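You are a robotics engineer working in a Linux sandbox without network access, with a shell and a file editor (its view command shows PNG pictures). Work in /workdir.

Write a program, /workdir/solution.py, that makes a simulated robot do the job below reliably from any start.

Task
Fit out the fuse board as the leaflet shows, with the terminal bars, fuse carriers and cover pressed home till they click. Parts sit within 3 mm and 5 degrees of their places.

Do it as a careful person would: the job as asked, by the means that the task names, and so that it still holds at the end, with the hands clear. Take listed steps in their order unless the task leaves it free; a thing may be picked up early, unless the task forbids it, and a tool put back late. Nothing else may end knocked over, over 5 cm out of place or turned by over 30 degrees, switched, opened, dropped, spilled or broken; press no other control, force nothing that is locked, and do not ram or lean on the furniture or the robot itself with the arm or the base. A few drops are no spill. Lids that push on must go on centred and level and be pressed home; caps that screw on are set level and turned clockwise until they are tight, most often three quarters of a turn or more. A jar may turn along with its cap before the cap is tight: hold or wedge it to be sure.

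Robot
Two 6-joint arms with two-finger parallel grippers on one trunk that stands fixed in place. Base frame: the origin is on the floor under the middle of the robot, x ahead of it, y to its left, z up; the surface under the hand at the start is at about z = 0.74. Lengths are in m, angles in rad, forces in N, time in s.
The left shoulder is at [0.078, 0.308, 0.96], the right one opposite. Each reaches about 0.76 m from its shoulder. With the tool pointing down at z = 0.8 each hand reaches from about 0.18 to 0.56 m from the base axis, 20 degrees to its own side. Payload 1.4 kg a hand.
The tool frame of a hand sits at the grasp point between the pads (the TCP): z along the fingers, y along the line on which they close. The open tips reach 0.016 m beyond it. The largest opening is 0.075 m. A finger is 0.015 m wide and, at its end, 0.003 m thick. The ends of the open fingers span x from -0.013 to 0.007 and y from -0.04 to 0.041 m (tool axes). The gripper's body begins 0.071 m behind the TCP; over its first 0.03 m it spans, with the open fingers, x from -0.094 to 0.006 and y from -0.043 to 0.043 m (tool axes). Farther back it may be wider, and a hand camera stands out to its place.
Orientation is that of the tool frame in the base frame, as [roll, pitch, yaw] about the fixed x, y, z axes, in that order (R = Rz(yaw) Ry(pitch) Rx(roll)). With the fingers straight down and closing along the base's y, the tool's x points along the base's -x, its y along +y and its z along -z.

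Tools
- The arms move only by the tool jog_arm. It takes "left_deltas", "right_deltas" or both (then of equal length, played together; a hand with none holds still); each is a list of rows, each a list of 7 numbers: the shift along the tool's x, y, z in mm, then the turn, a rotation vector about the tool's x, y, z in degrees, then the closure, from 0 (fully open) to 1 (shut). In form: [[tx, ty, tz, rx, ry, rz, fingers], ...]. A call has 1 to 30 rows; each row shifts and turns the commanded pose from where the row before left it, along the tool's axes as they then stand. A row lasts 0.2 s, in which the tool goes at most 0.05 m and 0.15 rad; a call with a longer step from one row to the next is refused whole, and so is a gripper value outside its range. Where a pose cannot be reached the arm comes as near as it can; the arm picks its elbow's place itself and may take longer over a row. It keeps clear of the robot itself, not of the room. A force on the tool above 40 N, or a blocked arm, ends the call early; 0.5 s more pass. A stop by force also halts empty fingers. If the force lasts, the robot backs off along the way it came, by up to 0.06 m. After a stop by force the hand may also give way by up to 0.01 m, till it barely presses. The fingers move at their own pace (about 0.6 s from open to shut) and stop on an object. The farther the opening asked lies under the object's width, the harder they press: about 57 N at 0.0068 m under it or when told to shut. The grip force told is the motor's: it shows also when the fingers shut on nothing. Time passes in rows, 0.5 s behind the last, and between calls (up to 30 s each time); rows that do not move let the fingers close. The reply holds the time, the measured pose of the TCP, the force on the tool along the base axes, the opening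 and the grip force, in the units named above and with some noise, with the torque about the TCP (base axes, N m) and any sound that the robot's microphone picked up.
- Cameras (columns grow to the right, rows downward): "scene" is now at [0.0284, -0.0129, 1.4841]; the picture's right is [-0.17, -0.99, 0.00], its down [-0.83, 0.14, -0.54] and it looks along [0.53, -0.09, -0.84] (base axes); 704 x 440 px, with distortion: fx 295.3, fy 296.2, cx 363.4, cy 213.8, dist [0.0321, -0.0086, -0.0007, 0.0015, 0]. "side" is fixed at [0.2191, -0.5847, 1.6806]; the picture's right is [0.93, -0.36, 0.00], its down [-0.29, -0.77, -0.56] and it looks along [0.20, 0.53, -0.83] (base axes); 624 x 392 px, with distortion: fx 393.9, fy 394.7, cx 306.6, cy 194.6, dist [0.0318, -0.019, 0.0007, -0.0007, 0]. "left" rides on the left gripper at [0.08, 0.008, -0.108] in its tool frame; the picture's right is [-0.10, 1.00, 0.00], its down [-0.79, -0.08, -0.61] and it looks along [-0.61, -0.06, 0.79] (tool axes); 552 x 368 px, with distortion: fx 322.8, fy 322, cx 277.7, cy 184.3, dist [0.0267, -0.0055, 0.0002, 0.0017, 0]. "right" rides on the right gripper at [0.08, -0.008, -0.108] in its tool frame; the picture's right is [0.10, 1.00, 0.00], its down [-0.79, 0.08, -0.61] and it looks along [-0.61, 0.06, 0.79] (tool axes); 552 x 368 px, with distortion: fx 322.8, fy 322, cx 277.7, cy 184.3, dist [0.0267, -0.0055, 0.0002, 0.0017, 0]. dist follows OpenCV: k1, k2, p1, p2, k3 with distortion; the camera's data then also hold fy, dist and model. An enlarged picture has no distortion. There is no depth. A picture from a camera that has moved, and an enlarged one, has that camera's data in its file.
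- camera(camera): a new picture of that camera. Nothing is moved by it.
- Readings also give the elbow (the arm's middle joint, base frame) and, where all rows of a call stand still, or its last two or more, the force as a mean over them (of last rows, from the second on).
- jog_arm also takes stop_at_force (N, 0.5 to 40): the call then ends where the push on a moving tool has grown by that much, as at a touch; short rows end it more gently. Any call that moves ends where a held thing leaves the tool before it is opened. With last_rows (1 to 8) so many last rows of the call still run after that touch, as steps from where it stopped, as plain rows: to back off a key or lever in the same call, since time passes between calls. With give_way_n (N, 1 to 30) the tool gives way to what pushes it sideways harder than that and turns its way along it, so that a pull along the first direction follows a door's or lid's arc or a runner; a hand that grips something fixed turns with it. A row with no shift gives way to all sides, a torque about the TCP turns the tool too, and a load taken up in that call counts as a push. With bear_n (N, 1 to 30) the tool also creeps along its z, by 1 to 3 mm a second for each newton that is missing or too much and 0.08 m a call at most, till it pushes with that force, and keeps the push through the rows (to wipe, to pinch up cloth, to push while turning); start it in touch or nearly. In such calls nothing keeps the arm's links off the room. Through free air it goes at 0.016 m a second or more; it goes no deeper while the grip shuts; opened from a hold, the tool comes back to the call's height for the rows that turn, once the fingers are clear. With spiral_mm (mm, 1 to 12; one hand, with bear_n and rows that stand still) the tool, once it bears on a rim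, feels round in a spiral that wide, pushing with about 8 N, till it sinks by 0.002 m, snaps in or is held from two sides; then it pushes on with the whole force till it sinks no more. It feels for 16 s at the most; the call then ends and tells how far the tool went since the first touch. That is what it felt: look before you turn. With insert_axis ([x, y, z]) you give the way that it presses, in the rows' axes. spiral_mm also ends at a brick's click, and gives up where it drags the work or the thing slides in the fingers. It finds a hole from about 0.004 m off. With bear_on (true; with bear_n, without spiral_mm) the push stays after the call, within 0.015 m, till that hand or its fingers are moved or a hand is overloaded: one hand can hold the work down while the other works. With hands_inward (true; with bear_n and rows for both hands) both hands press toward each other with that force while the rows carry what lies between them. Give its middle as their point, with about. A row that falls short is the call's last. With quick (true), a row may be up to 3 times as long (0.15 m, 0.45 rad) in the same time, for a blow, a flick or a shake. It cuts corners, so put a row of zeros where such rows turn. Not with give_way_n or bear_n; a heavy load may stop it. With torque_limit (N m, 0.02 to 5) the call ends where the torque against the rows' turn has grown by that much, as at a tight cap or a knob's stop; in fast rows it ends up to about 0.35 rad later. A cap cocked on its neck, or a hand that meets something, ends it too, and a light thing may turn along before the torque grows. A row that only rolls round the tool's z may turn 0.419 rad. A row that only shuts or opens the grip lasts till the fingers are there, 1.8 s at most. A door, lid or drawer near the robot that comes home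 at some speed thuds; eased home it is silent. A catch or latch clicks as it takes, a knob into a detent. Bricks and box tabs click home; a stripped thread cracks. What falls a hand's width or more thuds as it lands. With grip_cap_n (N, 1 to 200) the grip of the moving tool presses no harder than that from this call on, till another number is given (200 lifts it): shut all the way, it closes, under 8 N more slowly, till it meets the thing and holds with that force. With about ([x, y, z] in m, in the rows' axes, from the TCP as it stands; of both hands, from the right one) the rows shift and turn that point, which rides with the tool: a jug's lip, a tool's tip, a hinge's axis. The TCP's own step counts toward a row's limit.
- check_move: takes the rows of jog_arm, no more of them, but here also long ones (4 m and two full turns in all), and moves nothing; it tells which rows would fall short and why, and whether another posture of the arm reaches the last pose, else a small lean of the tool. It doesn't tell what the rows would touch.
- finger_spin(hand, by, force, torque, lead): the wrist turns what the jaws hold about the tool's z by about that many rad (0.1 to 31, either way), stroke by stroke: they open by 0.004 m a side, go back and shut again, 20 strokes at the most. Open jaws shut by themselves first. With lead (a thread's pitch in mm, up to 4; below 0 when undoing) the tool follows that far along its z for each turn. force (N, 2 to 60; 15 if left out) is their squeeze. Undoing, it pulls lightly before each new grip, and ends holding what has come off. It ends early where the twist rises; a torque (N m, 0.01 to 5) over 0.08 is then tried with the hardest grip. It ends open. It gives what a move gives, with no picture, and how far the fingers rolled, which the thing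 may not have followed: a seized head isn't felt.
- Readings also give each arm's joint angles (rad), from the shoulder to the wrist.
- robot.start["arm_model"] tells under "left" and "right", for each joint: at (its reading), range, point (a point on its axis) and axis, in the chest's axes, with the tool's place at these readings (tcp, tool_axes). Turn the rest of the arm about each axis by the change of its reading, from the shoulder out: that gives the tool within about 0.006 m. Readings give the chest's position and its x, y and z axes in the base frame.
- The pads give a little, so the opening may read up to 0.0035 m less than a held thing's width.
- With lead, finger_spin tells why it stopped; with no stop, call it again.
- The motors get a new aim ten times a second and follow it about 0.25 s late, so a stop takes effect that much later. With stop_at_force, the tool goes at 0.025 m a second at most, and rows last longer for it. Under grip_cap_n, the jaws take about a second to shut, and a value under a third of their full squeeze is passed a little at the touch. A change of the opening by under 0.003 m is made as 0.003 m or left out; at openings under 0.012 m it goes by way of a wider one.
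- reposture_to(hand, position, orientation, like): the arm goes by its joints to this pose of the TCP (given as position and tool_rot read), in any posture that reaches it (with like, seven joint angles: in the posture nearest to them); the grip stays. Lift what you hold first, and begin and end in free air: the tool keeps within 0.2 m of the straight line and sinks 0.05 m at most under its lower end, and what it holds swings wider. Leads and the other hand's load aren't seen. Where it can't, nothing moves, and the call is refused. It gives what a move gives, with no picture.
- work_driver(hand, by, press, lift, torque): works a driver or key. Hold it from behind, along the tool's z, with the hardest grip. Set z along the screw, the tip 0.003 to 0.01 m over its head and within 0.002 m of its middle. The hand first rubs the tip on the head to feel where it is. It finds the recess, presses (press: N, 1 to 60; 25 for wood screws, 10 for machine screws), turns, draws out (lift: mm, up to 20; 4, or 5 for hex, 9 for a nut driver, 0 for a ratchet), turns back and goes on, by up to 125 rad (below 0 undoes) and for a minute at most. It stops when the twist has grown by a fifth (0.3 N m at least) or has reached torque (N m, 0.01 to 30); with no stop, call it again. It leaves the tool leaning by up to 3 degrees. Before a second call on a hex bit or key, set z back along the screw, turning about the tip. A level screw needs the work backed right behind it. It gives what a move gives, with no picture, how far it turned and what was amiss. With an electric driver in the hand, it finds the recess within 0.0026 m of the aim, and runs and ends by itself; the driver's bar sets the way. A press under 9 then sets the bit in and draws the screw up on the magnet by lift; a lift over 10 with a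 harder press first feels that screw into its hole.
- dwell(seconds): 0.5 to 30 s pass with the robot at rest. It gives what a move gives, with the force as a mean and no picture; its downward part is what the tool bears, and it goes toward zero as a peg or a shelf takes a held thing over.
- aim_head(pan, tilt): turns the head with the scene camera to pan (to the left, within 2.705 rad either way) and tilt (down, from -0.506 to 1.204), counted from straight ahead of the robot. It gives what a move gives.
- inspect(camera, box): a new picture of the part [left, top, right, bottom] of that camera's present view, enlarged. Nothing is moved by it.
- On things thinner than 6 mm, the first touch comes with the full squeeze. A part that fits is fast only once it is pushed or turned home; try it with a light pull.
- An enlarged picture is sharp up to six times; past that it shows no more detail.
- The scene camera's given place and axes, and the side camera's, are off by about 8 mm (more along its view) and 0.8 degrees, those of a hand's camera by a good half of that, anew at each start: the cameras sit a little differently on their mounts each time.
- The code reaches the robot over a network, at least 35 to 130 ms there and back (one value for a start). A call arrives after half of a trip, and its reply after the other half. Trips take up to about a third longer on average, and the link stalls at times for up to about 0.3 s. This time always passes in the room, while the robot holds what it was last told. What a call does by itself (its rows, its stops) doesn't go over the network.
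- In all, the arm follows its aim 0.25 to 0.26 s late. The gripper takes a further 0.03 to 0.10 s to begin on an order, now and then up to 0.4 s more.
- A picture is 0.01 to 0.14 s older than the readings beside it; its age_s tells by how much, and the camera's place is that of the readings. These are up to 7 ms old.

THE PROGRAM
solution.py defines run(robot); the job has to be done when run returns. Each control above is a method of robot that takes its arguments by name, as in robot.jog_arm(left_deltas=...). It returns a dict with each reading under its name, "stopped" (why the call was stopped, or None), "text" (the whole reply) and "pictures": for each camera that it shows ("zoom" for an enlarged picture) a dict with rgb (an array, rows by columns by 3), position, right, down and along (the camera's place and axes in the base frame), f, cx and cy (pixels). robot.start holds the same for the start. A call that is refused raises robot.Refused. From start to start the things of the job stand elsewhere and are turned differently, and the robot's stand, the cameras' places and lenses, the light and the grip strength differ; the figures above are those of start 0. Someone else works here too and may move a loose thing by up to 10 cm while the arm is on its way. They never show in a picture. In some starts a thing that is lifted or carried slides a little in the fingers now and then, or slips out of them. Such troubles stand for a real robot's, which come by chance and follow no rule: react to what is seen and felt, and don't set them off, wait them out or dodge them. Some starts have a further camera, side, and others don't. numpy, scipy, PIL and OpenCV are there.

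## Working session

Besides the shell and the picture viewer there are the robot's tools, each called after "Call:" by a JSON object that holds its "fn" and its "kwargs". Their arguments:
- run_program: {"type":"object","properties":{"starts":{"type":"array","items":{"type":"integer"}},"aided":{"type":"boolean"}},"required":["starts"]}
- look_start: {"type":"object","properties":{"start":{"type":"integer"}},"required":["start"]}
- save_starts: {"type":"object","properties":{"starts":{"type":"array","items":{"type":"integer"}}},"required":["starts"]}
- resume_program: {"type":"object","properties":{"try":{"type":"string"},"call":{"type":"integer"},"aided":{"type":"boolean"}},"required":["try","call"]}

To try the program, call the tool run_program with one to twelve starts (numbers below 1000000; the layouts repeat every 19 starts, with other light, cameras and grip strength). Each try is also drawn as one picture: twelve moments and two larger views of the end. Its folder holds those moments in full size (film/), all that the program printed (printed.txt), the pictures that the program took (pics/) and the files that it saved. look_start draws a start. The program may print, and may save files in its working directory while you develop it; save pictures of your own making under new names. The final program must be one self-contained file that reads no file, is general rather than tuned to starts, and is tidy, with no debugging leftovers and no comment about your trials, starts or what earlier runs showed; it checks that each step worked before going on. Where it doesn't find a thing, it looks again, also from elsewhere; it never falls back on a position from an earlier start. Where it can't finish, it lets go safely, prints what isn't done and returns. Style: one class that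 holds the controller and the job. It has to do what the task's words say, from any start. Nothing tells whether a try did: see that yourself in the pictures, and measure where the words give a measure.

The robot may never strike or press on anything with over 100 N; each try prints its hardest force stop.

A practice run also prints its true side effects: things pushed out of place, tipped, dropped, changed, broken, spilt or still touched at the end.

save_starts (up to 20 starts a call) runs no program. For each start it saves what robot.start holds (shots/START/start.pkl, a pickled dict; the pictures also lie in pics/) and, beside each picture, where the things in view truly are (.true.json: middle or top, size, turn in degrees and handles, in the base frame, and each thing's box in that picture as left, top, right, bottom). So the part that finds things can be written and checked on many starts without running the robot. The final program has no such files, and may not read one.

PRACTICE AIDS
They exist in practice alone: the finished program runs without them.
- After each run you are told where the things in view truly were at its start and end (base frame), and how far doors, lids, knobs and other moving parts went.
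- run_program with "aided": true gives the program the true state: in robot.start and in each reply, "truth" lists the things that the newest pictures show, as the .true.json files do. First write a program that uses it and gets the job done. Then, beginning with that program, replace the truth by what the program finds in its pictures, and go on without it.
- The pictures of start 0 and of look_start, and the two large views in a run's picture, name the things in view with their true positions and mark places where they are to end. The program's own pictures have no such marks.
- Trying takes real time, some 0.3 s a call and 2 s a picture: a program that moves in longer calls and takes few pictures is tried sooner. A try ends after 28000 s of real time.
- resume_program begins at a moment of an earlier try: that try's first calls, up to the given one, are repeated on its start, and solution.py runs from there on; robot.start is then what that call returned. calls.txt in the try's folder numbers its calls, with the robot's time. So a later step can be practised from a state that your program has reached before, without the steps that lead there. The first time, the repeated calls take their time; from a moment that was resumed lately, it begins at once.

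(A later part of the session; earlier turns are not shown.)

```bash
cd /workdir && cat src/c_vision.py src/d_find.py
```

```text
# ---------------------------------------------------------------- pictures and model fitting

EDGES = np.array([(a, b, c, i, j) for a, b, c in ((0, 1, 2), (1, 2, 0), (2, 0, 1))
                  for i in (0, 1) for j in (0, 1)])


def make_view(picture):
    """An enlarged picture with its camera's told pose and a mask of the pixels that may be used."""
    rgb = picture["rgb"]
    axes = Rotation.from_matrix(np.stack([picture[key] for key in ("right", "down", "along")], 1))
    return Record(rgb=cv2.GaussianBlur(rgb.astype(np.float32), (0, 0), 0.7), size=np.array(rgb.shape[1::-1]),
                  f=picture["f"], centre=np.array([picture["cx"], picture["cy"]]),
                  told=frame(np.array(picture["position"]) * 1000, axes.as_matrix()),
                  free=np.ones(rgb.shape[:2], np.uint8))


def project(view, points):
    return view.f * points[..., :2] / np.maximum(points[..., 2:], 1.0) + view.centre


def rays(view, pixels):
    flat = (np.asarray(pixels, float) - view.centre) / view.f
    return np.concatenate([flat, np.ones_like(flat[..., :1])], -1)


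def on_plane(view, camera, pixels, height):
    """Where the pixels' rays meet the level plane at this height."""
    along = rays(view, pixels) @ camera[:3, :3].T
    return camera[:3, 3] + along * (height - camera[2, 3]) / np.minimum(along[..., 2:], -1e-3)


def sample(image, pixels):
    pixels = pixels.astype(np.float32)
    return cv2.remap(image, pixels[..., 0], pixels[..., 1], cv2.INTER_LINEAR, borderMode=cv2.BORDER_REPLICATE)


def tinted(colours):
    """Colours with their brightness played down, since shade changes it more than the hue."""
    colours = np.asarray(colours, np.float32)
    return colours - 0.6 * colours.mean(-1, keepdims=True)


def usable(view, pixels):
    whole = np.round(pixels).astype(np.int32)
    inside = np.clip(whole, 2, np.int32(view.size - 3))
    return (whole == inside).all(-1) & (view.free[inside[..., 1], inside[..., 0]] > 0)


def hide(view, points, margin):
    """Bars the outline of these points (camera frame), grown by some pixels, from use."""
    hull = cv2.convexHull(np.round(project(view, points)).astype(np.int32))
    cv2.fillConvexPoly(view.free, hull, 0)
    cv2.polylines(view.free, [hull], True, 0, 2 * int(margin) + 1)


def hide_hand(view, tool, opening):
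    margin = 1.5 + view.f / 110
    for piece, side in product(FINGER, (-1, 1)):
        hide(view, apply(tool, (piece + (0, opening / 2, 0)) * (1, side, 1)), margin)
    hide(view, apply(tool, list(product([9], (-90, 90), (-63, -120)))), margin)


def cast(scene, directions):
    """What each ray meets among (model, pose) pairs: depth, colour, face axis, model and box number."""
    count = len(directions)
    hit = Record(depth=np.full(count, np.inf), colour=np.tile(np.array(RGB["table"], float), (count, 1)),
                 face=np.full(count, 2), model=np.full(count, -1), box=np.full(count, -1))
    for number, (model, pose) in enumerate(scene):
        along = directions @ pose[:3, :3]
        along = np.where(np.abs(along) < 1e-9, 1e-9, along)[:, None]
        low, high = ((model.span[:, :, end] - inverse(pose)[:3, 3]) / along for end in (0, 1))
        near = np.minimum(low, high)
        depth = near.max(2)
        depth = np.where((depth <= np.maximum(low, high).min(2)) & (depth > 0), depth, np.inf)
        ray = np.flatnonzero(depth.min(1) < hit.depth)
        box = depth[ray].argmin(1)
        hit.depth[ray], hit.colour[ray] = depth[ray, box], model.colour[box]
        hit.face[ray], hit.model[ray], hit.box[ray] = near[ray, box].argmax(1), number, box
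    hit.shaded = hit.colour * np.where(hit.face == 2, 1.0, 0.8)[:, None]
    return hit


def edge_axes(view, pose, points, directions):
    """The pixels of points on a model's edges, with the edges' tangents and normals there."""
    pixels = project(view, apply(pose, points))
    tangent = project(view, apply(pose, points + 0.1 * directions)) - pixels
    tangent /= np.linalg.norm(tangent, axis=1)[:, None] + 1e-12
    return pixels, tangent, tangent[:, ::-1] * (-1, 1)


def outline(view, model, pose, others, creases):
    """Points on the model's edges that should show, with the change of colour expected across them."""
    eye = inverse(pose)[:3, 3]
    marks = [np.empty((0, 3))]
    for box, (edge, (a, b, c, i, j)) in product(np.flatnonzero(model.weight > 0), enumerate(EDGES)):
        span, radius = model.span[box], model.radius[box]
        facing = int((eye[b] - span[b, i]) * (2 * i - 1) > 0) + int((eye[c] - span[c, j]) * (2 * j - 1) > 0)
        if facing == 0 or (facing == 2 and (radius > 0.6 or not creases)):
            continue
        line = np.empty((40, 3))
        line[:, a], line[:, b], line[:, c] = np.linspace(*span[a] + (radius, -radius), 40), span[b, i], span[c, j]
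        seen = apply(pose, line)
        pixels = project(view, seen)
        near = (seen[:, 2] > 10) & (np.abs(pixels - view.size / 2) < 0.6 * view.size).all(1)
        run = np.r_[0, np.cumsum(np.linalg.norm(np.diff(pixels, axis=0), axis=1) * (near[1:] & near[:-1]))]
        at = np.interp(np.arange(2.5, run[-1] - 2, 4.0), run, line[:, a])
        marks.append(np.c_[np.full(len(at), box), np.full(len(at), edge), at])
    box, edge, at = np.concatenate(marks).T
    box, n = box.astype(int), np.arange(len(at))
    a, b, c, i, j = EDGES[edge.astype(int)].T
    points, along, inward = np.zeros((3, len(at), 3))
    points[n, a], points[n, b], points[n, c] = at, model.span[box, b, i], model.span[box, c, j]
    along[n, a], inward[n, b], inward[n, c] = 1, 1 - 2 * i, 1 - 2 * j
    pixels, _, normal = edge_axes(view, pose, points, along)
    far_left, left, right, far_right = (cast([(model, pose), *others], rays(view, pixels + side * normal))
                                        for side in (-2.0, -0.3, 0.3, 2.0))
    crease = (far_left.colour == far_right.colour).all(1)
    keep = (usable(view, pixels)
            & (((left.model == 0) & (left.box == box)) | ((right.model == 0) & (right.box == box)))
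            & (np.minimum(left.depth, right.depth) > apply(pose, points)[:, 2] * (1 - 4 / view.f) - 0.3)
            & (left.colour == far_left.colour).all(1) & (right.colour == far_right.colour).all(1)
            & (~crease | ((far_left.face != far_right.face) & creases)))
    outward = np.cross(along, points - eye)
    outward *= (-np.sign((outward * inward).sum(1)) / np.linalg.norm(outward, axis=1))[:, None]
    points += model.radius[box][:, None] * (inward + outward)
    return Record(points=points[keep], along=along[keep], change=(far_right.shaded - far_left.shaded)[keep],
                  crease=crease[keep], weight=model.weight[box][keep])


def find_edges(view, pose, marks, reach):
    """The picture's edge nearest to each mark, within some pixels: its place, normal and strength."""
    pixels, tangent, normal = edge_axes(view, pose, marks.points, marks.along)
    offsets = np.arange(-reach - 2, reach + 2.1, 0.5)
    across = pixels[:, None] + offsets[None, :, None] * normal[:, None]
    profile = sum(sample(view.rgb, across + k * tangent[:, None]) for k in (-1.2, 0, 1.2)) / 3
    change, offsets = profile[:, 4:] - profile[:, :-4], offsets[2:-2]
    expected = marks.change / (np.linalg.norm(marks.change, axis=1)[:, None] + 1e-6)
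    size = np.linalg.norm(change, axis=2)
    response = np.where(marks.crease[:, None], size, (change * expected[:, None]).sum(2))
    response *= usable(view, across[:, 2:-2])
    before, here, after = response[:, :-2], response[:, 1:-1], response[:, 2:]
    peak = (here >= before) & (here > after) & (before != 0) & (after != 0)
    score = (peak * np.maximum(here, 0) ** 1.5 / (size[:, 1:-1] + 1e-6)
             * np.exp(-0.5 * (offsets[1:-1] / (0.8 * reach + 1)) ** 2))
    best = np.arange(len(score)), score.argmax(1)
    bend = np.minimum(before[best] - 2 * here[best] + after[best], -1e-6)
    offset = offsets[1:-1][best[1]] + 0.5 * np.clip(0.5 * (before[best] - after[best]) / bend, -1, 1)
    return pixels + offset[:, None] * normal, normal, np.clip((here[best] - 5) / 25, 0, 1) * (score[best] > 0)


def fit_edges(view, model, pose, prior, cov, others=(), reaches=(6, 4, 3, 2)):
    """Refines a pose (camera frame); gives it with its covariance and the share of edges that agree."""
    information = np.linalg.inv(cov)
    for reach in reaches:
        marks = outline(view, model, pose, others, reach <= 3)
        if (~marks.crease).sum() < 8:
            return Record(pose=pose, cov=cov, quality=0.0)
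        found, normal, strength = find_edges(view, pose, marks, reach)
        for round_ in range(5):
            seen = apply(pose, marks.points)
            miss = ((found - project(view, seen)) * normal).sum(1)
            slope = np.c_[normal, -(normal * seen[:, :2]).sum(1) / seen[:, 2]] * view.f / seen[:, 2:] @ pose[:3, :3]
            slope = np.c_[slope, np.cross(marks.points, slope)]
            scale = max(0.5, reach * (0.6 - 0.09 * round_))
            weight = strength * marks.weight / (2 * scale * (1 + (miss / scale) ** 2)) ** 2
            total = (slope.T * weight) @ slope + information
            pose = pose @ step(np.linalg.solve(total, slope.T @ (weight * miss) - information @ between(prior, pose)))
    agree = (np.abs(miss) < 1.2) & (strength > 0.1)
    return Record(pose=pose, cov=np.linalg.inv(total), quality=agree[~marks.crease].mean())


def colour_marks(view, model, pose, others, rng):
    """Points on and beside the model, most of them near its edges, with their expected colours."""
    ends = corners(model)[np.tile(model.weight > 0, 8)]
    seen = apply(pose, ends)
    pixels, pad = project(view, seen), 12 * view.f / max(np.median(seen[:, 2]), 60)
    low, high = np.maximum(pixels.min(0) - pad, -0.15 * view.size), np.minimum(pixels.max(0) + pad, 1.15 * view.size)
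    if (high - low < 8).any():
        return None
    cell = np.sqrt(np.prod(high - low) / 9000)
    grid = np.stack(np.meshgrid(*(np.arange(a, b, cell) for a, b in zip(low, high))), -1)
    directions = rays(view, grid.reshape(-1, 2))
    hit = cast([(model, pose), *others], directions)
    points = np.where((hit.model >= 0)[:, None], apply(inverse(pose), directions * np.minimum(hit.depth, 1e4)[:, None]),
                      on_plane(view, inverse(pose), grid.reshape(-1, 2), ends[:, 2].min()))
    beside = np.linalg.norm((points - np.clip(points, ends.min(0), ends.max(0)))[:, :2], axis=1) < 12
    image = hit.shaded.reshape(*grid.shape[:2], 3)
    contrast = np.linalg.norm(image - cv2.GaussianBlur(image, (0, 0), 3), axis=2).ravel()
    chance = (np.minimum(contrast, 30) + 4) * beside
    if np.count_nonzero(chance) < 30:
        return None
    chosen = rng.choice(len(points), min(500, np.count_nonzero(chance)), replace=False, p=chance / chance.sum())
    return points[chosen], hit.shaded[chosen]


def search_pose(view, model, prior, cov, others=(), tries=1200):
    """Cross-entropy search around a prior pose, scored by how expected and seen colours correlate."""
    rng = np.random.default_rng(0)
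    mean, scatter = np.zeros(6), cov
    for round_ in range(5):
        if round_ in (0, 2):
            marks = colour_marks(view, model, prior @ step(mean), others, rng)
            if marks is None:
                return prior, 0.0
        twists = rng.multivariate_normal(mean, scatter, tries * (1 if round_ else 2), method="eigh")
        twists[0] = mean
        axes = prior[:3, :3] @ Rotation.from_rotvec(twists[:, 3:]).as_matrix()
        points = np.float32(marks[0]) @ np.float32(axes.transpose(0, 2, 1))
        pixels = np.float32(project(view, points + np.float32(apply(prior, twists[:, :3]))[:, None]))
        blurred = cv2.GaussianBlur(tinted(view.rgb), (0, 0), np.clip(0.12 * np.median(pixels.std(0)), 1, 6))
        used = usable(view, pixels)[..., None].astype(np.float32)
        count = used.sum(1, keepdims=True) + 1e-3
        seen, wanted = sample(blurred, pixels), tinted(marks[1])[None]
        seen, wanted = (used * (colours - (used * colours).sum(1, keepdims=True) / count) for colours in (seen, wanted))
        match = (seen * wanted).sum((1, 2)) / np.sqrt((seen ** 2).sum((1, 2)) * (wanted ** 2).sum((1, 2)) + 1e-3)
        match *= np.minimum(1, count.ravel() / (0.7 * np.median(count) + 10))
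        score = match - 0.004 * ((twists @ np.linalg.inv(cov)) * twists).sum(1)
        best = np.argsort(-score)[:30]
        mean = np.average(twists[best], 0, np.exp((score[best] - score[best[0]]) / 0.03))
        scatter = 1.3 * np.cov(twists[best].T) + 0.002 * cov
    return prior @ step(mean), match[best[0]]


def locate(view, model, prior, cov, others=(), tries=1200):
    """A model's pose in the camera's frame: a coarse search by colour, then a fit to the edges."""
    pose, match = search_pose(view, model, prior, cov, others, tries)
    fit = fit_edges(view, model, pose, prior, 2 * cov, others)
    fit.match = match
    return fit


def find_apex(view, pixel):
    """The topmost point of the dark fingertip that is expected near this pixel, or None."""
    zoom = 4 * view.f / 323
    reach = int(9 * zoom)
    patch = cv2.getRectSubPix(view.rgb, (2 * reach + 1,) * 2, tuple(map(float, pixel)))
    grey = cv2.resize(patch, None, fx=4, fy=4, interpolation=cv2.INTER_CUBIC).max(2)
    dark, light = np.percentile(grey, 1.5), np.median(grey[:len(grey) // 2])
    _, labels, stats, _ = cv2.connectedComponentsWithStats((grey < (dark + light) / 2).astype(np.uint8))
    rising = [n for n, (_, top, _, height, _) in enumerate(stats)
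              if n and top > 0 and top + height == len(grey) and height > 4 * zoom]
    if light < dark + 45 or not rising:
        return None
    finger = max(rising, key=lambda n: stats[n, 4])
    top = stats[finger, 1]
    columns = np.nonzero(labels[top:top + int(3 * zoom)] == finger)[1]
    if np.ptp(columns) > 14 * zoom:
        return None
    return pixel - reach + np.array([columns.mean() + 0.5, top]) / 4 - 0.5


# ---------------------------------------------------------------- finding things on the table

MAP_X, MAP_Y, CELL = (240, 860), (-640, 640), 2.0


def table_map(views, camera):
    """The table as seen from straight above, pieced together from pictures of one camera."""
    x, y = np.meshgrid(np.arange(*MAP_X, CELL), np.arange(*MAP_Y, CELL))
    points = np.dstack([x, y, np.full(x.shape, TABLE_Z + 8)])
    pixels = [project(view, apply(inverse(camera), points)) for view in views]
    source = np.argmin([np.abs(p / view.size - 0.5).max(2) for p, view in zip(pixels, views)], 0)
    image = np.choose(source[..., None], [sample(view.rgb, p) for p, view in zip(pixels, views)])
    image *= (RGB["table"] / np.median(image, (0, 1))).astype(np.float32)
    hue, saturation, value = cv2.split(cv2.cvtColor(image, cv2.COLOR_RGB2HSV))
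    grounds = dict(table=(saturation < 0.17) & (value > 80) & (value < 215),
                   wood=(np.abs(hue - 35) < 10) & (saturation > 0.25) & (saturation < 0.75))
    return Record(image=tinted(image), grounds=grounds, points=points, source=source, views=views, camera=camera)


def contrasts(chart, size, ground):
    """For each heading of a rectangle: how its colour differs from this ground around it, all over the map."""
    reach = int((np.hypot(*size) / 2 + 20) / CELL)
    x, y = np.meshgrid(*[np.arange(-reach, reach + 1) * CELL] * 2)
    power = (chart.image ** 2).sum(2)
    result = {}
    for yaw in range(0, 180, 12):
        c, s = np.cos(np.radians(yaw)), np.sin(np.radians(yaw))
        outside = np.maximum(np.abs(c * x + s * y) - size[0] / 2, np.abs(c * y - s * x) - size[1] / 2)
        body, band = (mask.astype(np.float32) / mask.sum() for mask in (outside < 0, np.abs(outside - 10) < 3))
        inner, outer = cv2.filter2D(chart.image, -1, body), cv2.filter2D(chart.image, -1, band)
        scatter = cv2.filter2D(power, -1, (body + band) / 2) - (((inner + outer) / 2) ** 2).sum(2)
        share = np.minimum(cv2.filter2D(chart.grounds[ground].astype(np.float32), -1, band) / 0.5, 1)
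        result[yaw] = (inner - outer) * (share / (2 * np.sqrt(np.maximum(scatter, 0) + 9)))[..., None]
    return result


def spots(chart, contrast, colour, ground, count):
    """The places that look most like a rectangle of this colour on that ground: point, heading and view."""
    direction = tinted(RGB[colour]) - tinted(RGB[ground])
    scores = np.array([layer @ direction for layer in contrast.values()]) / np.linalg.norm(direction)
    best = scores.max(0)
    for _ in range(count):
        cell = np.unravel_index(best.argmax(), best.shape)
        if best[cell] < 0.3:
            return
        yield chart.points[cell], list(contrast)[scores[:, cell[0], cell[1]].argmax()], chart.views[chart.source[cell]]
        best[np.linalg.norm(chart.points - chart.points[cell], axis=2) < 28] = 0


def make_thing(kind, colour, pose, ground="table"):
    """A loose part; its model also holds the rack's rail if it stands in one."""
    rail = [block(0, 0, -RACK_TOP, (64, 52, RACK_TOP - 0.5), "wood", weight=0),
            block(0, 0, -RACK_TOP, (64, 66, 8), "wood", weight=0)] if ground == "wood" else []
    return Record(kind=kind, colour=colour, pose=pose, ground=ground, model=solid(part_blocks(kind, colour) + rail))


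def find_parts(chart, wanted):
    """The upright parts on the map, as many of each (kind, colour) as the list names at most."""
    eye, found = chart.camera[:3, 3], []
    for kind, shape in KINDS.items():
        ground, height = ("wood", RACK_TOP) if kind == "carrier" else ("table", 0.0)
        colours = [colour for name, colour in wanted if name == kind]
        contrast = contrasts(chart, np.maximum(shape.size[:2], 14), ground) if colours else None
        for colour in sorted(set(colours)):
            for point, yaw, view in spots(chart, contrast, colour, ground, colours.count(colour) + 3):
                middle = TABLE_Z + height + shape.base + shape.size[2] / 2
                x, y, _ = eye + (point - eye) * (middle - eye[2]) / (point[2] - eye[2])
                thing, fits = make_thing(kind, colour, frame((x, y, TABLE_Z + height)), ground), []
                for other in (0, -20, 20):
                    fits.append(locate(view, thing.model, inverse(chart.camera) @ thing.pose @ spin(z=yaw + other),
                                       spread((4, 4, 0.3), (0.1, 0.1, 10)), tries=300))
                    if fits[-1].match < 0.55 or fits[-1].quality > 0.65:
                        break
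                fit = max(fits, key=lambda fit: fit.match + 0.5 * fit.quality)
                thing.pose, thing.spot, thing.score = chart.camera @ fit.pose, point, fit.match + 0.5 * fit.quality
                thing.info = (round(float(fit.match), 2), round(float(fit.quality), 2)) #DEV
                if fit.match > 0.45 and fit.quality > 0.3:
                    found.append(thing)
    things, missing = [], list(wanted)
    for thing in sorted(found, key=lambda thing: -thing.score):
        if (thing.kind, thing.colour) in missing and all(np.linalg.norm(thing.spot - t.spot) > 20 for t in things):
            things.append(thing)
            missing.remove((thing.kind, thing.colour))
    chart.found = found #DEV
    return things


def find_board(view):
    """The board's rough pose from a picture of the whole table: the dark patch of its size."""
    chart, model, fits = table_map([view], view.told), solid(board_blocks()), []
    dark = chart.image.mean(2) < 0.65 * tinted(RGB["table"]).mean()
    for patch in cv2.findContours(dark.astype(np.uint8), cv2.RETR_EXTERNAL, cv2.CHAIN_APPROX_SIMPLE)[0]:
        (column, row), sides, angle = cv2.minAreaRect(patch)
        if np.abs(np.sort(sides) * CELL - (160, 330)).max() < 50:
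            for yaw in angle + np.array([0, 180]) + 90 * (sides[0] < sides[1]):
                pose = frame((MAP_X[0] + column * CELL - 12, MAP_Y[0] + row * CELL, TABLE_Z)) @ spin(z=yaw)
                fits.append(search_pose(view, model, inverse(view.told) @ pose, spread((12, 12, 8), (1, 1, 3))))
    pose, match = max(fits, key=lambda fit: fit[1], default=(None, 0.0))
    return view.told @ pose if match > 0.5 else None


def find_leaflet(view, camera, board):
    """The leaflet that leans behind the board, as a model with its pose, or None."""
    model, slope = solid(leaflet_blocks()), spin(x=LEAFLET_SLOPE)
    doubt = carried(spread((45, 30, 1), (0.5, 0.2, 6)), inverse(slope))
    fits = [search_pose(view, model, inverse(camera) @ board @ frame((x, y, 0)) @ slope, doubt, tries=500)
            for x, y in product((-70, 0, 70), (180, 250))]
    pose, match = search_pose(view, model, max(fits, key=lambda fit: fit[1])[0], doubt / 16)
    note('leaflet', match, (camera @ pose)[:3, 3], heading(camera @ pose)) #DEV
    return (model, camera @ pose) if match > 0.45 else None
```

```bash
cd /workdir && cat src/e_arm.py src/dev.py build.py resume.py n.sh show.py
```

```text
# ---------------------------------------------------------------- arm kinematics

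JOINTS = [0, 1, 3, 4, 5, 6]
STIFFNESS = np.array([75, 75, 75, 12, 12, 12]) * 1000.0    # N mm per rad
MOST_GIVE = np.radians(7.5)    # a joint that trails its aim by much more counts as blocked
ELBOW_STRAIGHT = np.radians(14)
WRIST, WRIST_REACH = (-44, 0, -166), 615.0    # the wrist in the tool frame, and a bound on its reach

# An arm's errors: joint offsets, sag under gravity, the arm's base and its tool.
ERROR_MEAN = np.r_[np.zeros(6), np.radians([0, 0.7, 0, 1.8, 2, 0]), np.zeros(12)]
ERROR_SPREAD = np.r_[np.radians([1, 1.2, 1.2, 2, 2, 2]), np.radians([0.01, 0.7, 0.7, 1.2, 1.5, 0.5]),
                     14, 14, 6, np.radians([0.6, 0.6, 0.8]), 1.5, 1.5, 1.5, np.radians([0.4, 0.4, 0.4])]
ERROR_DRIFT = 0.01 * ERROR_SPREAD + np.r_[np.zeros(12), 0.4, 0.4, 0.5, np.zeros(9)]


def make_arm(name, start):
    model = start["arm_model"][name]
    chest = frame(np.array(start["chest position"]) * 1000,
                  Rotation.from_matrix(np.array(start["chest axes"]).T).as_matrix())
    axes = np.array(model["axis"])[JOINTS] @ chest[:3, :3].T
    tool_axes = Rotation.from_matrix(np.array(model["tool_axes"]).T).as_matrix()
    low, high = np.array(model["range"])[JOINTS].T
    low[2] = ELBOW_STRAIGHT
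    return Record(name=name, side=1 if name == "left" else -1, low=low, high=high,
                  at=np.array(model["at"])[JOINTS], axes=axes / np.linalg.norm(axes, axis=1)[:, None],
                  points=apply(chest, np.array(model["point"])[JOINTS] * 1000),
                  home=chest @ frame(np.array(model["tcp"]) * 1000, tool_axes),
                  error=ERROR_MEAN.copy(), cov=np.diag(ERROR_SPREAD ** 2),
                  trim=np.zeros(3), closure=0.0, held=None)


def forward(arm, joints):
    """The tool's pose as it would be read at these joint angles, and its Jacobian."""
    pose, points, axes = np.eye(4), np.empty((6, 3)), np.empty((6, 3))
    for n, (point, axis, angle) in enumerate(zip(arm.points, arm.axes, joints - arm.at)):
        points[n], axes[n] = apply(pose, point), pose[:3, :3] @ axis
        turned = turn(axis * angle)
        pose = pose @ frame(point - turned @ point, turned)
    pose = pose @ arm.home
    return pose, np.r_[np.cross(axes, pose[:3, 3] - points).T, axes.T]


def solve(arm, target, joints=None):
    """Joint angles within the ranges that come nearest to a pose, and the miss in mm."""
    if joints is None:
        towards = target[:3, 3] - arm.points[0]
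        joints = np.array([np.arctan2(towards[1], towards[0]) * arm.axes[0, 2], 1.0, 1.2, 0.5, 1.57, 0.0])
    scale, misses = np.array([1, 1, 1, 200, 200, 200]), [np.inf] * 2
    for _ in range(25):
        pose, jacobian = forward(arm, joints)
        miss = (between(pose, target).reshape(2, 3) @ pose[:3, :3].T).ravel() * scale
        misses.append(np.linalg.norm(miss))
        if misses[-1] < 0.01 or 0.99 < misses[-1] / misses[-3] < 1.01:
            break
        jacobian = jacobian * scale[:, None]
        change = np.linalg.solve(jacobian.T @ jacobian + 30 * np.eye(6), jacobian.T @ miss)
        joints = np.clip(joints + change * min(1, 0.4 / np.abs(change).max()), arm.low, arm.high)
    return joints, misses[-1]


def give(arm, joints, force, lever):
    """How far the joints' aims must lead for a push with this force at this offset from the tool."""
    return forward(arm, joints)[1].T @ np.r_[force, np.cross(lever, force)] / STIFFNESS


def bent(arm, joints, error):
    """How far the joints truly are from their readings."""
    pose, jacobian = forward(arm, joints)
    weight_at = pose[:3, :3] @ (-40, 0, -110)
    lever = -(jacobian[2] + np.cross(jacobian[3:].T, weight_at)[:, 2])
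    return error[:6] + error[6:12] * lever / 300


def base_shift(arm, error):
    return frame(arm.points[0]) @ step(error[12:18]) @ frame(-arm.points[0])


def true_pose(arm, joints, error=None):
    error = arm.error if error is None else error
    return base_shift(arm, error) @ forward(arm, joints + bent(arm, joints, error))[0] @ step(error[18:])


def joints_for(arm, target):
    """The joint readings that truly put the tool at this pose, and the room that they leave.

    The room is the distance in mm to the arm's full stretch, or less if a joint is near its stop.
    Near full stretch the elbow's friction reads as a large force and stops the arm.
    """
    joints, miss = solve(arm, inverse(base_shift(arm, arm.error)) @ target @ inverse(step(arm.error[18:])))
    joints = joints - bent(arm, joints - bent(arm, joints, arm.error), arm.error)
    slack = 128 * (1 - np.cos(joints[2] - ELBOW_STRAIGHT))
    return joints, min(slack, *85 * np.minimum(joints - arm.low, arm.high - joints)) if miss < 0.1 else -miss


def drawn_back(arm, pose, room):
    """The pose, or the nearest one towards the shoulder that leaves this much room."""
    towards = (arm.points[0] - pose[:3, 3]) * (1, 1, 0)
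    poses = [frame(towards * back / np.linalg.norm(towards)) @ pose for back in range(0, 80, 4)]
    return next((nearer for nearer in poses if joints_for(arm, nearer)[1] >= room), pose)


def error_slopes(arm):
    """How the tool's present pose, in its own axes, changes with each of the arm's errors."""
    pose = true_pose(arm, arm.joints)
    return np.array([between(pose, true_pose(arm, arm.joints, arm.error + nudge)) / 1e-4
                     for nudge in 1e-4 * np.eye(len(arm.error))]).T


def learn(arm, seen, cov):
    """Kalman update of the arm's errors from a sighting of its tool's pose."""
    slopes = error_slopes(arm)
    arm.cov = arm.cov + np.diag(ERROR_DRIFT ** 2)
    gain = arm.cov @ slopes.T @ np.linalg.inv(slopes @ arm.cov @ slopes.T + cov + spread(0.7, 0.15))
    arm.error = arm.error + gain @ between(true_pose(arm, arm.joints), seen)
    arm.cov = arm.cov - gain @ slopes @ arm.cov


def tool_doubt(arm):
    """Covariance of the tool's true pose, in its own axes."""
    slopes = error_slopes(arm)
    return slopes @ arm.cov @ slopes.T + spread(1.0, 0.25)


def pointing(position, yaw=0.0, lean=0.0):
    """A tool pose with the fingers down, leant away from its camera and turned about the vertical."""
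    return frame(position) @ spin(z=yaw) @ spin(y=180 - lean)


def grasp(kind, lean, flip=0.0, roll=0.0, skew=0.0):
    """The tool's pose in a part's frame. With roll or skew the closing fingers have to turn the part."""
    shape = KINDS[kind]
    pose = spin(z=flip) @ spin(y=roll) @ spin(z=skew) @ pointing((0, 0, 0), 90, lean)
    tips = apply(pose, list(product((-6, 6), (-shape.size[0] / 2, shape.size[0] / 2), [APEX[2]])))
    pinch = apply(pose, (np.clip(lean / 10, -2, 2), 0, 12))
    return frame((-pinch[0], -pinch[1], shape.tip - tips[:, 2].min())) @ pose


@cache
def opening_for(kind, lean, roll, skew, slack):
    """The opening at which the fingers pass beside a part with this much to spare."""
    part = [(solid(part_blocks(kind, "white")[:1]), inverse(grasp(kind, lean, 0, roll, skew)))]
    openings = np.arange(KINDS[kind].size[0] + slack, FULL_OPENING, 2)
    return next((opening for opening in openings if clearance(hand_points(opening), part) > 0.4 * slack), FULL_OPENING)


def hook(kind, lean, flip, beyond):
    """The shut hand's pose in a part's frame: leant across the part, its tips beyond the far upper edge."""
    pose, side = spin(y=-lean) @ pointing((0, 0, 0), 90), np.sign(lean)
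    touch = apply(pose, (0, side * (3 + 0.18 * beyond), APEX[2] - beyond))
    return spin(z=flip) @ frame((side * KINDS[kind].size[0] / 2, 0, top_of(kind)) - touch) @ pose


def poking(point, yaw, lean):
    """The shut hand's pose with the lowest edge of its tips on a point."""
    pose = pointing((0, 0, 0), yaw, lean)
    return frame(point - apply(pose, (np.clip(lean, -6, 6), 0, APEX[2]))) @ pose


@cache
def hand_points(opening):
    """Points on the fingers, the gripper's body and the camera, in the tool frame."""
    points = [(x, side * (opening / 2 + y), APEX[2] - up)
              for up in np.r_[0:30:4, 30:80:10] for x in np.linspace(-6 - up, 6, 4 + int(up / 8))
              for y in (0, 3 + 0.18 * up + 0.2 * max(up - 28, 0)) for side in (-1, 1)]
    body = product(np.linspace(-94, 6, 7), np.linspace(-43, 43, 6), (-71, -101))
    camera = product((60, 80, 100), (-26, -9, 9, 26), (-128, -108, -88))
    return np.array([*points, *body, *camera])


def surface_points(model):
    return np.concatenate([list(product(*(np.linspace(*side, int(np.ptp(side) / 10) + 2) for side in span)))
                           for span in model.span])


def clearance(points, obstacles):
    """The least distance of points from the boxes of (model, pose) pairs, up to 30; below zero inside one."""
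    least = 30.0
    for model, pose in obstacles:
        local = apply(inverse(pose), points)
        low, high = model.span[:, :, 0], model.span[:, :, 1]
        near = local[(np.maximum(low.min(0) - local, local - high.max(0)) < max(least, 0)).all(1), None]
        outside = np.maximum(low - near, near - high)
        least = (np.linalg.norm(np.maximum(outside, 0), axis=2) + np.minimum(outside.max(2), 0)).min(initial=least)
    return least


import pickle, time, traceback
DEG = np.array([1, 1, 1, 57.3, 57.3, 57.3])
LOG = Record(n=0, clock=0.0, fits=[], calls=[], lines=[], states={})
def note(*a):
    f = lambda x: ('[' + ' '.join(f'{v:.1f}' for v in x) + ']' if isinstance(x, np.ndarray) else f'{x:.2f}' if isinstance(x, (float, np.floating)) else str(x))
    LOG.lines.append(f'{LOG.n:4d} {LOG.clock:5.0f} ' + ' '.join(map(f, a)))
class Proxy:
    def __init__(s, robot): s._r = robot; s.start = robot.start; s.Refused = robot.Refused
    def __getattr__(s, name):
        def f(**k):
            LOG.n += 1
            r = getattr(s._r, name)(**k)
            if 'clock' in r:
                LOG.clock = r['clock']
                LOG.calls.append((LOG.n, name, k, {a: b for a, b in r.items() if a not in ('pictures', 'text')}))
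                odd = [l for l in r['text'].split('\n') if not l.startswith(('left_', 'right_', 'clock', 'chest', 'head pan', 'left joints', 'right joints', 'stops so far', 'truth'))]
                if odd: note('TEXT', ' / '.join(odd)[:300])
            elif 'pictures' in r: r['pictures']['zoom']['call'] = LOG.n
            return r
        return f
_make_view, _locate = make_view, locate
def make_view(p):
    v = _make_view(p); v.call = p.get('call'); return v
def locate(view, model, prior, cov, others=(), tries=1200):
    fit = _locate(view, model, prior, cov, others, tries)
    if tries != 300: LOG.fits.append(dict(call=view.call, free=cv2.imencode('.png', view.free)[1], model=model, prior=prior, cov=cov, others=others, tries=tries, fit=fit, line=len(LOG.lines)))
    return fit
def checkpoint(job):
    open('notes.txt', 'w').write('\n'.join(LOG.lines) + '\n')
    LOG.states[LOG.n] = pickle.dumps({k: v if k != 'whole' else Record(f=v.f, centre=v.centre, told=v.told) for k, v in vars(job).items() if k not in ('robot', 'prepare')})
_fill = FuseBoardJob.fill
def fill(self, seat):
    self.send(self.arms[0], still=1); checkpoint(self); note('checkpoint'); return _fill(self, seat)
FuseBoardJob.fill = fill
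_push = FuseBoardJob.push_home
def push_home(self, seat):
    self.send(self.arms[0], still=1); checkpoint(self); note('checkpoint'); return _push(self, seat)
FuseBoardJob.push_home = push_home
def script(job): job.run()
RESUME = None
def run(robot):
    try:
        if RESUME:
            import base64, zlib
            job = FuseBoardJob.__new__(FuseBoardJob); vars(job).update(pickle.loads(zlib.decompress(base64.b64decode(RESUME[1])))); job.robot = Proxy(robot); LOG.n = RESUME[0]
            job.prepare = lambda: None
            job.loose = [make_thing(t.kind, t.colour, t.pose, t.ground) for t in job.loose]
            old = job.seats; job.seats = seats()
            for a, b in zip(old, job.seats): b.filled = a.filled; b.done = getattr(a, 'done', a.filled)
        else: job = FuseBoardJob(Proxy(robot))
        script(job)
    except Exception:
        note(traceback.format_exc()); print(traceback.format_exc()[-600:])
    finally:
        import resource; note('cpu', time.process_time(), 'MB', resource.getrusage(0).ru_maxrss / 1000)
        open('notes.txt', 'w').write('\n'.join(LOG.lines) + '\n'); pickle.dump(LOG, open('log.pkl', 'wb'))
import sys,glob,re
src=''.join(open(f).read() for f in sorted(glob.glob('/workdir/src/[a-f]_*.py')))
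open('/workdir/main.py','w').write(src)
if 'final' in sys.argv: out=''.join(l for l in src.splitlines(True) if not l.rstrip().endswith('#DEV'))
else: out=src+'\n'+open('/workdir/src/dev.py').read()+''.join(open(f).read() for f in sys.argv[1:])
open('/workdir/solution.py','w').write(out)
"""python3 resume.py RUN CALL [extra files] -> solution.py that goes on from that checkpoint"""
import sys,subprocess,base64,zlib
from show import getlog,rundir
L=getlog(sys.argv[1]); call=int(sys.argv[2]); assert call in L.states, sorted(L.states)
subprocess.run(['python3','build.py',*sys.argv[3:]])
open('solution.py','a').write(f"\nRESUME = ({call}, {base64.b64encode(zlib.compress(L.states[call]))!r})\n")
print(rundir(sys.argv[1]),call)
#!/bin/bash
# n.sh RUN [from-call] [to-call] : notes without tracebacks (RUN may be 026_start20)
grep -v "^ *File\|^    \+[^ 0-9]\|^Trace" $(ls -d runs/$1* | head -1)/notes.txt | awk -v f=${2:-0} -v t=${3:-99999} '($1+0>=f && $1+0<=t) || $1+0==0' | sed 's/; the commanded pose is now the measured one//; s/(the readings are from after the stop)//; s/the force on the tool passed its limit/FORCE/' | cut -c1-170
"""python3 show.py RUN call[,call..] [cols] [crop x0,y0,x1,y1] [zoom] [nofit] -> tmp/a.png with the fits drawn"""
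import sys,pickle,glob
from main import *
from util import load,tile
def rundir(r): return sorted(glob.glob(f'/workdir/runs/{r}*'))[0]
def picfile(run,call):
    d=rundir(run)
    calls=[int(l.split()[0]) for l in open(d+'/calls.txt') if l.split()[-1]=='inspect']
    files=sorted(glob.glob(d+'/pics/*_zoom.png'),key=lambda f:int(f.split('/')[-1].split('_')[0]))
    return files[calls.index(call)-len(calls)]
def getview(run,f):
    p=load(picfile(run,f['call'])); v=make_view(p); v.raw=p['rgb']; v.free=cv2.imdecode(f['free'],0); return v
def getlog(run): return pickle.load(open(rundir(run)+'/log.pkl','rb'))
def draw(im,v,model,pose,others,zoom,col):
    o=outline(v,model,pose,others,True)
    for (u,w),c in zip(project(v,apply(pose,o.points)),o.crease):
        u,w=int(round((u+.5)*zoom-.5)),int(round((w+.5)*zoom-.5))
        if 0<=u<im.shape[1] and 0<=w<im.shape[0]: im[w,u]=(255,255,0) if c else col
if __name__=='__main__':
    run=sys.argv[1]; L=getlog(run); ims=[]; zoom=float(sys.argv[5]) if len(sys.argv)>5 else 1
    for c in map(int,sys.argv[2].split(',')):
        im=cv2.resize(cv2.imread(picfile(run,c)),None,fx=zoom,fy=zoom,interpolation=cv2.INTER_CUBIC)
        im=(255*(im/255.)**.7).astype(np.uint8)
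        for f in L.fits:
            if f['call']==c and 'nofit' not in sys.argv: draw(im,getview(run,f),f['model'],f['fit'].pose,f['others'],zoom,(255,0,255) if len(f['model'].span)>10 else (0,255,0))
        if len(sys.argv)>4 and ',' in sys.argv[4]:
            x0,y0,x1,y1=[int(int(x)*zoom) for x in sys.argv[4].split(',')]; im=im[y0:y1,x0:x1].copy()
        cv2.putText(im,str(c),(3,14),0,.5,(255,255,255)); ims.append(im)
    cv2.imwrite('/workdir/tmp/a.png',tile(ims,int(sys.argv[3]) if len(sys.argv)>3 else 3))
```

```bash
cd /workdir && sed -n 1,330p src/f_job.py
```

```text
# ---------------------------------------------------------------- the controller and the job

LEANS = (-35, -30, -25, -20, -10, 0, 10, 15, 20, 25, 30, 35, 40, 44, 48, 52, 56, 60, 64)
DOWN = 3.5    # a part that stands no higher over its seat than this is all the way in
FLEX = 0.35    # mm for each newton by which the arm bends without its readings showing it
NUDGES = ((0, 0), (5, 0), (-5, 0), (0, 2.5), (0, -2.5))    # sideways forces that free a part hanging on an edge
SHAKE = (0, 0.5, -0.5, 0.5, -0.5, 0)    # small rolls of the hand, which free the joints from their friction


class FuseBoardJob:
    """Steps that fail raise RuntimeError; the hand then lets go, looks again and tries anew."""

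    def __init__(self, robot):
        self.robot = robot
        self.sizes = {name: picture["rgb"].shape[1::-1] for name, picture in robot.start["pictures"].items()}
        self.arms = [make_arm(name, robot.start) for name in ("left", "right")]
        self.take_readings(robot.start)
        for arm in self.arms:
            arm.aim = arm.read
            arm.eye = inverse(make_view(robot.start["pictures"][arm.name]).told) @ arm.read
        self.seats = seats()
        self.loose = []
        self.board = self.leaflet = self.head = self.whole = self.working = None
        self.clicked = False

    # ------------------------------------------------------------ moving

    def take_readings(self, reply):
        for arm in self.arms:
            axes = Rotation.from_euler("xyz", reply[f"{arm.name}_tool_rot"]).as_matrix()
            arm.read = frame(np.array(reply[f"{arm.name}_position"]) * 1000, axes)
            arm.joints = solve(arm, arm.read, np.array(reply[f"{arm.name}_joint angles"])[JOINTS])[0]
            arm.pose = true_pose(arm, arm.joints)
            arm.opening = reply[f"{arm.name}_opening"] * 1000
            arm.force = np.array(reply[f"{arm.name}_ft_force"])

    def send(self, arm, aims=(), pace=30.0, still=0, pushing=False):
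        """Leads the arm's command through these poses, in rows rounded as the robot rounds them."""
        rows = []
        for aim in aims:
            start, twist = arm.aim, between(arm.aim, aim)
            count = int(max(np.linalg.norm(twist[:3]) / pace, np.linalg.norm(twist[3:]) / 0.12)) + 1
            for n in range(1, count + 1):
                row = between(arm.aim, start @ step(twist * n / count))
                rows.append([*row[:3].round(1), *np.degrees(row[3:]).round(2), arm.closure])
                arm.aim = arm.aim @ frame(rows[-1][:3]) @ spin(*rows[-1][3:6])
        rows = np.array(rows + [[0] * 6 + [arm.closure]] * still, float).tolist()
        for first in range(0, len(rows), 30):
            reply = self.robot.jog_arm(**{f"{arm.name}_deltas": rows[first:first + 30]})
            self.take_readings(reply)
            self.clicked |= any(sound in str(reply.get("heard")) for sound in ("snap", "click"))
            if reply["stopped"] or "out of reach" in reply["text"]:
                self.hold_still(arm, reply)
                if pushing and "blocked" in str(reply["stopped"]):
                    return
                raise RuntimeError(f"the {arm.name} arm was stopped: {reply['stopped'] or 'out of reach'}")

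    def hold_still(self, arm, reply):
        """A stop changes the command by an unknown amount; this sets it to the pose of the reply."""
        arm.aim = arm.read
        with suppress(self.robot.Refused):
            self.take_readings(self.robot.reposture_to(
                hand=arm.name, position=reply[f"{arm.name}_position"], orientation=reply[f"{arm.name}_tool_rot"],
                like=reply[f"{arm.name}_joint angles"]))

    def set_fingers(self, arm, opening):
        arm.closure = float(np.clip(1 - opening / FULL_OPENING, 0, 1))
        for _ in range(3):
            with suppress(RuntimeError):
                return self.send(arm, still=3)
        raise RuntimeError(f"the {arm.name} fingers do not move")

    def reach(self, arm, target):
        joints, room = joints_for(arm, target)
        if room < 2:
            raise RuntimeError(f"the {arm.name} arm cannot reach {target[:3, 3].round()}")
        return joints

    def command(self, arm, target, force=0.0, point=None, aside=(0, 0)):
        """The command that holds the tool at a pose while a point of it pushes down, and perhaps aside."""
        joints = self.reach(arm, target)
        weight = 0 if arm.held is None else KINDS[arm.held.thing.kind].weight
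        lead = give(arm, joints, (*aside, weight - force), (0, 0, 0) if point is None else point - target[:3, 3])
        return frame(arm.trim) @ forward(arm, np.clip(joints + lead, arm.low + 0.02, arm.high - 0.02))[0]

    def glide(self, arm, target, pace=10.0, shake=SHAKE):
        """Goes straight to a nearby pose; gives how far the tool stays off, along the base axes."""
        aim = self.command(arm, target)
        self.send(arm, [aim @ spin(z=roll) for roll in shake], pace)
        return (arm.pose - target)[:3, 3]

    def settle(self, arm, target, within=1.0, pace=10.0, rounds=5):
        """Glides to a pose and trims the command until the tool is there."""
        for count in range(rounds):
            miss = self.glide(arm, target, pace)
            note('  settle', miss) #DEV
            if np.linalg.norm(miss[:2]) < within and abs(miss[2]) < 2 + within:
                break
            arm.trim = np.clip(arm.trim - (0.4 if count else 0.15) * miss, (-4, -4, -4), (4, 4, 12))
        return miss

    def rise(self, arm, height, pace=6.0):
        """Goes straight up, and a little towards the robot if the arm is at full stretch."""
        target = drawn_back(arm, raised(arm.pose, height), 7)
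        for _ in range(3):
            if self.glide(arm, target, pace, SHAKE[-3:])[2] > -4:
                break

    def sweep(self, arm, *stations, pace=35.0):
        """A free move by the joints, through these joint angles."""
        path = [solve(arm, arm.aim, arm.joints)[0]]
        for joints in stations:
            path += list(np.linspace(path[-1], joints, int(np.abs(joints - path[-1]).max() / 0.11) + 2)[1:])
        arm.trim = np.zeros(3)
        self.send(arm, [forward(arm, joints)[0] for joints in path[1:]], pace)

    def obstacles(self, without=None):
        things = [(thing.model, thing.pose) for thing in self.loose if thing is not without]
        return [(self.board_model(), self.board), self.leaflet, *things]

    def travel(self, arm, target):
        """Goes to a pose over everything in between, and not along the leaflet at the back."""
        points = hand_points(FULL_OPENING * (1 - arm.closure) if arm.held is None else arm.opening)
        if arm.held is not None:
            points = np.r_[points, apply(arm.held.pose, surface_points(arm.held.model))]
        start, obstacles = arm.pose, self.obstacles()
        drawn = [frame((min(0, 600 - pose[0, 3]), 0, 0)) @ pose for pose in (start, target)]
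        way = [start, *drawn, target] if np.linalg.norm((start - target)[:2, 3]) > 60 else [start, target]
        level = min(max(start[2, 3], target[2, 3]), min(start[2, 3], target[2, 3]) + 60)
        floor = TABLE_Z + (62 if len(way) > 2 else 15)
        for lift in (0, 12, 25, 40, 55, 70, 90, 115):
            stations = [joints_for(arm, drawn_back(arm, raised(pose, max(0, level + lift - pose[2, 3])), 11))[0]
                        for pose in way]
            swept = np.concatenate([apply(true_pose(arm, joints), points)
                                    for a, b in zip(stations, stations[1:])
                                    for joints in np.linspace(a, b, int(np.abs(a - b).max() / 0.04) + 2)])
            if swept[:, 2].min() > floor and clearance(swept, obstacles) > 12:
                break
        pace = 35 if arm.held is None else 25
        if level + lift > start[2, 3] + 10:
            self.sweep(arm, stations[0], pace=pace)
        self.sweep(arm, *stations[1:], pace=pace)
        if np.linalg.norm((true_pose(arm, stations[-1]) - target)[:3, 3]) > 2:
            self.sweep(arm, self.reach(arm, target), pace=15)

    def park(self, arm):
        """Takes the hand out of the head camera's view and out of the other hand's way."""
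        target = pointing((170, arm.side * 540, 950), arm.side * 45)
        if self.board is None:
            self.sweep(arm, self.reach(arm, target))
        elif np.linalg.norm((arm.pose - target)[:3, 3]) > 60:
            self.travel(arm, target)

    def approach(self, arm, target, opening):
        """Parks the other hand and brings this one, empty, to a pose."""
        self.park(self.arms[arm is self.arms[0]])
        self.working, arm.closure = arm, float(1 - opening / FULL_OPENING)
        self.travel(arm, target)

    def bear(self, arm, target, force, point=None, aside=(0, 0)):
        """Pushes a point down with a force; gives how far the tool is off the target."""
        aim = self.command(arm, target, force, point, aside)
        self.send(arm, [aim @ spin(z=roll) for roll in SHAKE[-3:]], pace=10, pushing=True)
        note('bear', force, aside, arm.force, (arm.pose - target)[:3, 3], between(target, arm.pose)[3:] * 57.3, self.clicked) #DEV
        return (arm.pose - target)[:3, 3]

    def strength(self, arm, target, point):
        """The hardest push that the arm can keep up in this pose."""
        return MOST_GIVE / np.abs(give(arm, joints_for(arm, target)[0], (0, 0, -1), point - target[:3, 3])).max()

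    # ------------------------------------------------------------ seeing

    def picture(self, camera, box=None):
        box = (0, 0, *self.sizes[camera]) if box is None else box
        return make_view(self.robot.inspect(camera=camera, box=[int(side) for side in box])["pictures"]["zoom"])

    def zoom_on(self, camera, x, y):
        """An enlarged picture of the head camera that holds this stretch of the table."""
        pixels = project(self.whole, apply(inverse(camera), list(product(x, y, (TABLE_Z, TABLE_Z + 50)))))
        return self.picture("scene", [*np.maximum(pixels.min(0), 0), *np.minimum(pixels.max(0), self.sizes["scene"])])

    def board_model(self):
        blocks = board_blocks()
        for seat in self.seats:
            if seat.filled:
                shape = KINDS[seat.kind]
                size = np.abs(seat.pose[:3, :3] @ shape.size)
                blocks.append(block(*apply(seat.pose, (0, 0, shape.base)), size, seat.colour, shape.radius, 0.4))
        return solid(blocks)

    def find_the_board(self):
        """Finds the board, from it the head camera's true pose, and the leaflet behind it."""
        for pan, tilt in ((0.0, 0.95), (0.15, 0.9), (-0.15, 1.0)):
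            self.take_readings(self.robot.aim_head(pan=pan, tilt=tilt))
            self.whole = self.picture("scene")
            rough = find_board(self.whole)
            if rough is None:
                continue
            x, y = rough[:2, 3]
            view = self.zoom_on(self.whole.told, (x - 110, x + 110), (y - 215, y + 215))
            fit = locate(view, self.board_model(), inverse(view.told) @ rough, spread(8, 1.5))
            if fit.quality > 0.5:
                board = levelled(view.told @ fit.pose, TABLE_Z)
                self.head = board @ inverse(fit.pose)
                self.leaflet = find_leaflet(self.whole, self.head, board)
                if self.leaflet is not None:
                    self.board = board
                    return
        raise RuntimeError("the board and its leaflet are not to be seen")

    def survey(self):
        """Finds the parts that are not yet on the board."""
        for arm in self.arms:
            self.park(arm)
        views = [self.zoom_on(self.head, (290, 810), (y - 240, y + 240)) for y in (-380, 0, 380)]
        wanted = [(seat.kind, seat.colour) for seat in self.seats if not seat.filled]
        self.loose = find_parts(table_map(views, self.head), wanted)
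        note('survey', len(self.loose), 'of', len(wanted)) #DEV

    def calibrate_camera(self, arm):
        """Finds where the hand's camera truly sits from the fingertips, which stay dark on any background."""
        def misfit(twist):
            return np.r_[(project(view, apply(arm.eye @ step(twist), tips)) - found).ravel(),
                         twist[:3] * 0.05, twist[3:] * 40]
        self.set_fingers(arm, FULL_OPENING)
        tips, pictures = (APEX + (0, arm.opening / 2, 0)) * [(1, -1, 1), (1, 1, 1)], []
        for x, y, lean in ((300, 350, -10), (280, 280, -15), (260, 380, -20), (330, 420, -5), (250, 310, -10)):
            self.sweep(arm, self.reach(arm, pointing((x, arm.side * y, 930), 0, lean)))
            view = self.picture(arm.name)
            pictures.append(view.rgb)
            view.rgb = np.max(pictures, 0)
            found = [find_apex(view, pixel) for pixel in project(view, apply(arm.eye, tips))]
            if len(pictures) >= 3 and all(pixel is not None for pixel in found):
                result = least_squares(misfit, np.zeros(6))
                note('eye', result.x * DEG, result.cost) #DEV
                if result.cost < 1.0:
                    arm.eye = arm.eye @ step(result.x)
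                    return
        raise RuntimeError(f"the {arm.name} fingertips are not to be seen")

    def calibrate_arm(self, arm):
        """Looks at the board from several postures to learn the arm's errors."""
        self.park(self.arms[arm is self.arms[0]])
        good = 0
        for x, y, z, yaw, lean in ((80, -60, 160, 0, 15), (30, -30, 125, 0, 35), (110, -40, 120, 75, -20),
                                   (100, -70, 140, -25, 10), (60, -50, 170, 20, 25), (20, -80, 150, 0, 20)):
            target = pointing(apply(self.board, (-arm.side * x, y, z)), arm.side * yaw, lean)
            self.sweep(arm, self.reach(arm, drawn_back(arm, target, 14)))
            good += self.sight_board(arm, self.look(arm), tries=1200 if good else 3000) is not None
            if good == 3:
                return
        raise RuntimeError(f"the {arm.name} camera does not make out the board")

    def look(self, arm):
        view = self.picture(arm.name)
        hide_hand(view, arm.eye, arm.opening)
        return view

    def sight_board(self, arm, view, covered=(), tries=800):
        """Learns from the board where the arm is; gives the board's pose in the camera's frame, or None."""
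        view = Record(**{**vars(view), "free": view.free.copy()})
        if len(covered):
            hide(view, covered, 6)
        doubt, tool = tool_doubt(arm), inverse(self.board) @ arm.pose
        fit = locate(view, self.board_model(), arm.eye @ inverse(tool), carried(doubt, tool), tries=tries)
        seen = self.board @ inverse(fit.pose) @ arm.eye
        cov, surprise = carried(fit.cov, inverse(seen) @ self.board), between(arm.pose, seen)
        note('board', fit.match, fit.quality, surprise * DEG, np.sqrt(np.diag(cov)) * DEG) #DEV
        if fit.match < 0.5 or fit.quality < 0.45 or surprise @ np.linalg.solve(doubt + cov, surprise) > 50:
            return None
        learn(arm, seen, cov)
        arm.pose = true_pose(arm, arm.joints)
        return fit.pose

    def sight_loose(self, arm, thing, pose, doubt):
        """A loose part's pose as this arm has to reckon with it here."""
        view, camera = self.look(arm), arm.eye @ inverse(arm.pose)
        others = [(model, camera @ place) for model, place in self.obstacles(thing)
                  if np.linalg.norm((place - thing.pose)[:2, 3]) < 90 + 0.9 * model.span.max()]
        fit = locate(view, thing.model, camera @ pose, doubt, others, tries=600)
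        note('loose', fit.match, fit.quality, between(camera @ pose, fit.pose) * DEG) #DEV
        if fit.match < 0.5 or fit.quality < 0.45:
            raise RuntimeError(f"the {thing.colour} {thing.kind} is not where it was")
        return levelled(inverse(camera) @ fit.pose)

    def find_again(self, arm, thing):
        """A first sight of a loose part from the hand, near where it was last seen."""
        doubt = carried(tool_doubt(arm), inverse(thing.pose) @ arm.pose) + spread((3, 3, 1), (0.3, 0.3, 5))
        pose = self.sight_loose(arm, thing, thing.pose, doubt)
        thing.pose = levelled(pose, thing.pose[2, 3])
        return pose

    def sight_held(self, arm, view, doubt):
        """Measures anew how the part lies in the hand, where it may have slid; tells whether it was made out."""
        held, fits = arm.held, []
        others = [(self.board_model(), arm.eye @ inverse(arm.pose) @ self.board)]
        for cov in (doubt, doubt + spread((0.3, 5, 4), (9, 1, 1))):
            fits.append(locate(view, held.model, arm.eye @ held.pose, cov, others, tries=500))
            fit = fits[-1] #DEV
            note('held', fit.match, fit.quality, between(arm.eye @ held.pose, fit.pose) * DEG) #DEV
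            if fits[-1].quality > 0.8:
                break
        fit = fits[-1] if fits[-1].quality > fits[0].quality + 0.08 else fits[0]
        if fit.quality > 0.4:
            held.pose = inverse(arm.eye) @ fit.pose
        return fit.quality > 0.4

    def sight_seated(self, arm, seat):
        """How a part that has been let go lies in its seat's frame, or None."""
        view, model = self.look(arm), solid(part_blocks(seat.kind, seat.colour))
        place = arm.eye @ inverse(arm.pose) @ self.board @ seat.pose
        board = self.sight_board(arm, view, apply(raised(place, 2), corners(model)[::len(model.span)]))
        board = place @ inverse(seat.pose) if board is None else board
        fit = locate(view, model, board @ raised(seat.pose, 1), spread((0.8, 1, 2.5), (4, 3, 1)),
                     [(self.board_model(), board)], tries=500)
        note('seated', fit.match, fit.quality, between(board @ seat.pose, fit.pose) * DEG) #DEV
        return None if fit.quality < 0.4 else inverse(board @ seat.pose) @ fit.pose

    # ------------------------------------------------------------ planning

    def strain(self, arm, tool, opening, obstacles, least_room=9):
        """A cost for a tool pose, from the room that the joints and the hand have; infinite if they have none."""
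        points = apply(tool, hand_points(opening))
        if points[:, 2].min() < TABLE_Z - 3.5 or np.linalg.norm(apply(tool, WRIST) - arm.points[0]) > WRIST_REACH:
            return np.inf
        room = joints_for(arm, raised(tool, 10))[1]
        gap = clearance(points, obstacles) if room > least_room else 0
        return np.inf if gap < 0.5 else 2 * max(0, 22 - room) + 8 * max(0, 3 - gap)

    def hands(self, most_lean=90):
```

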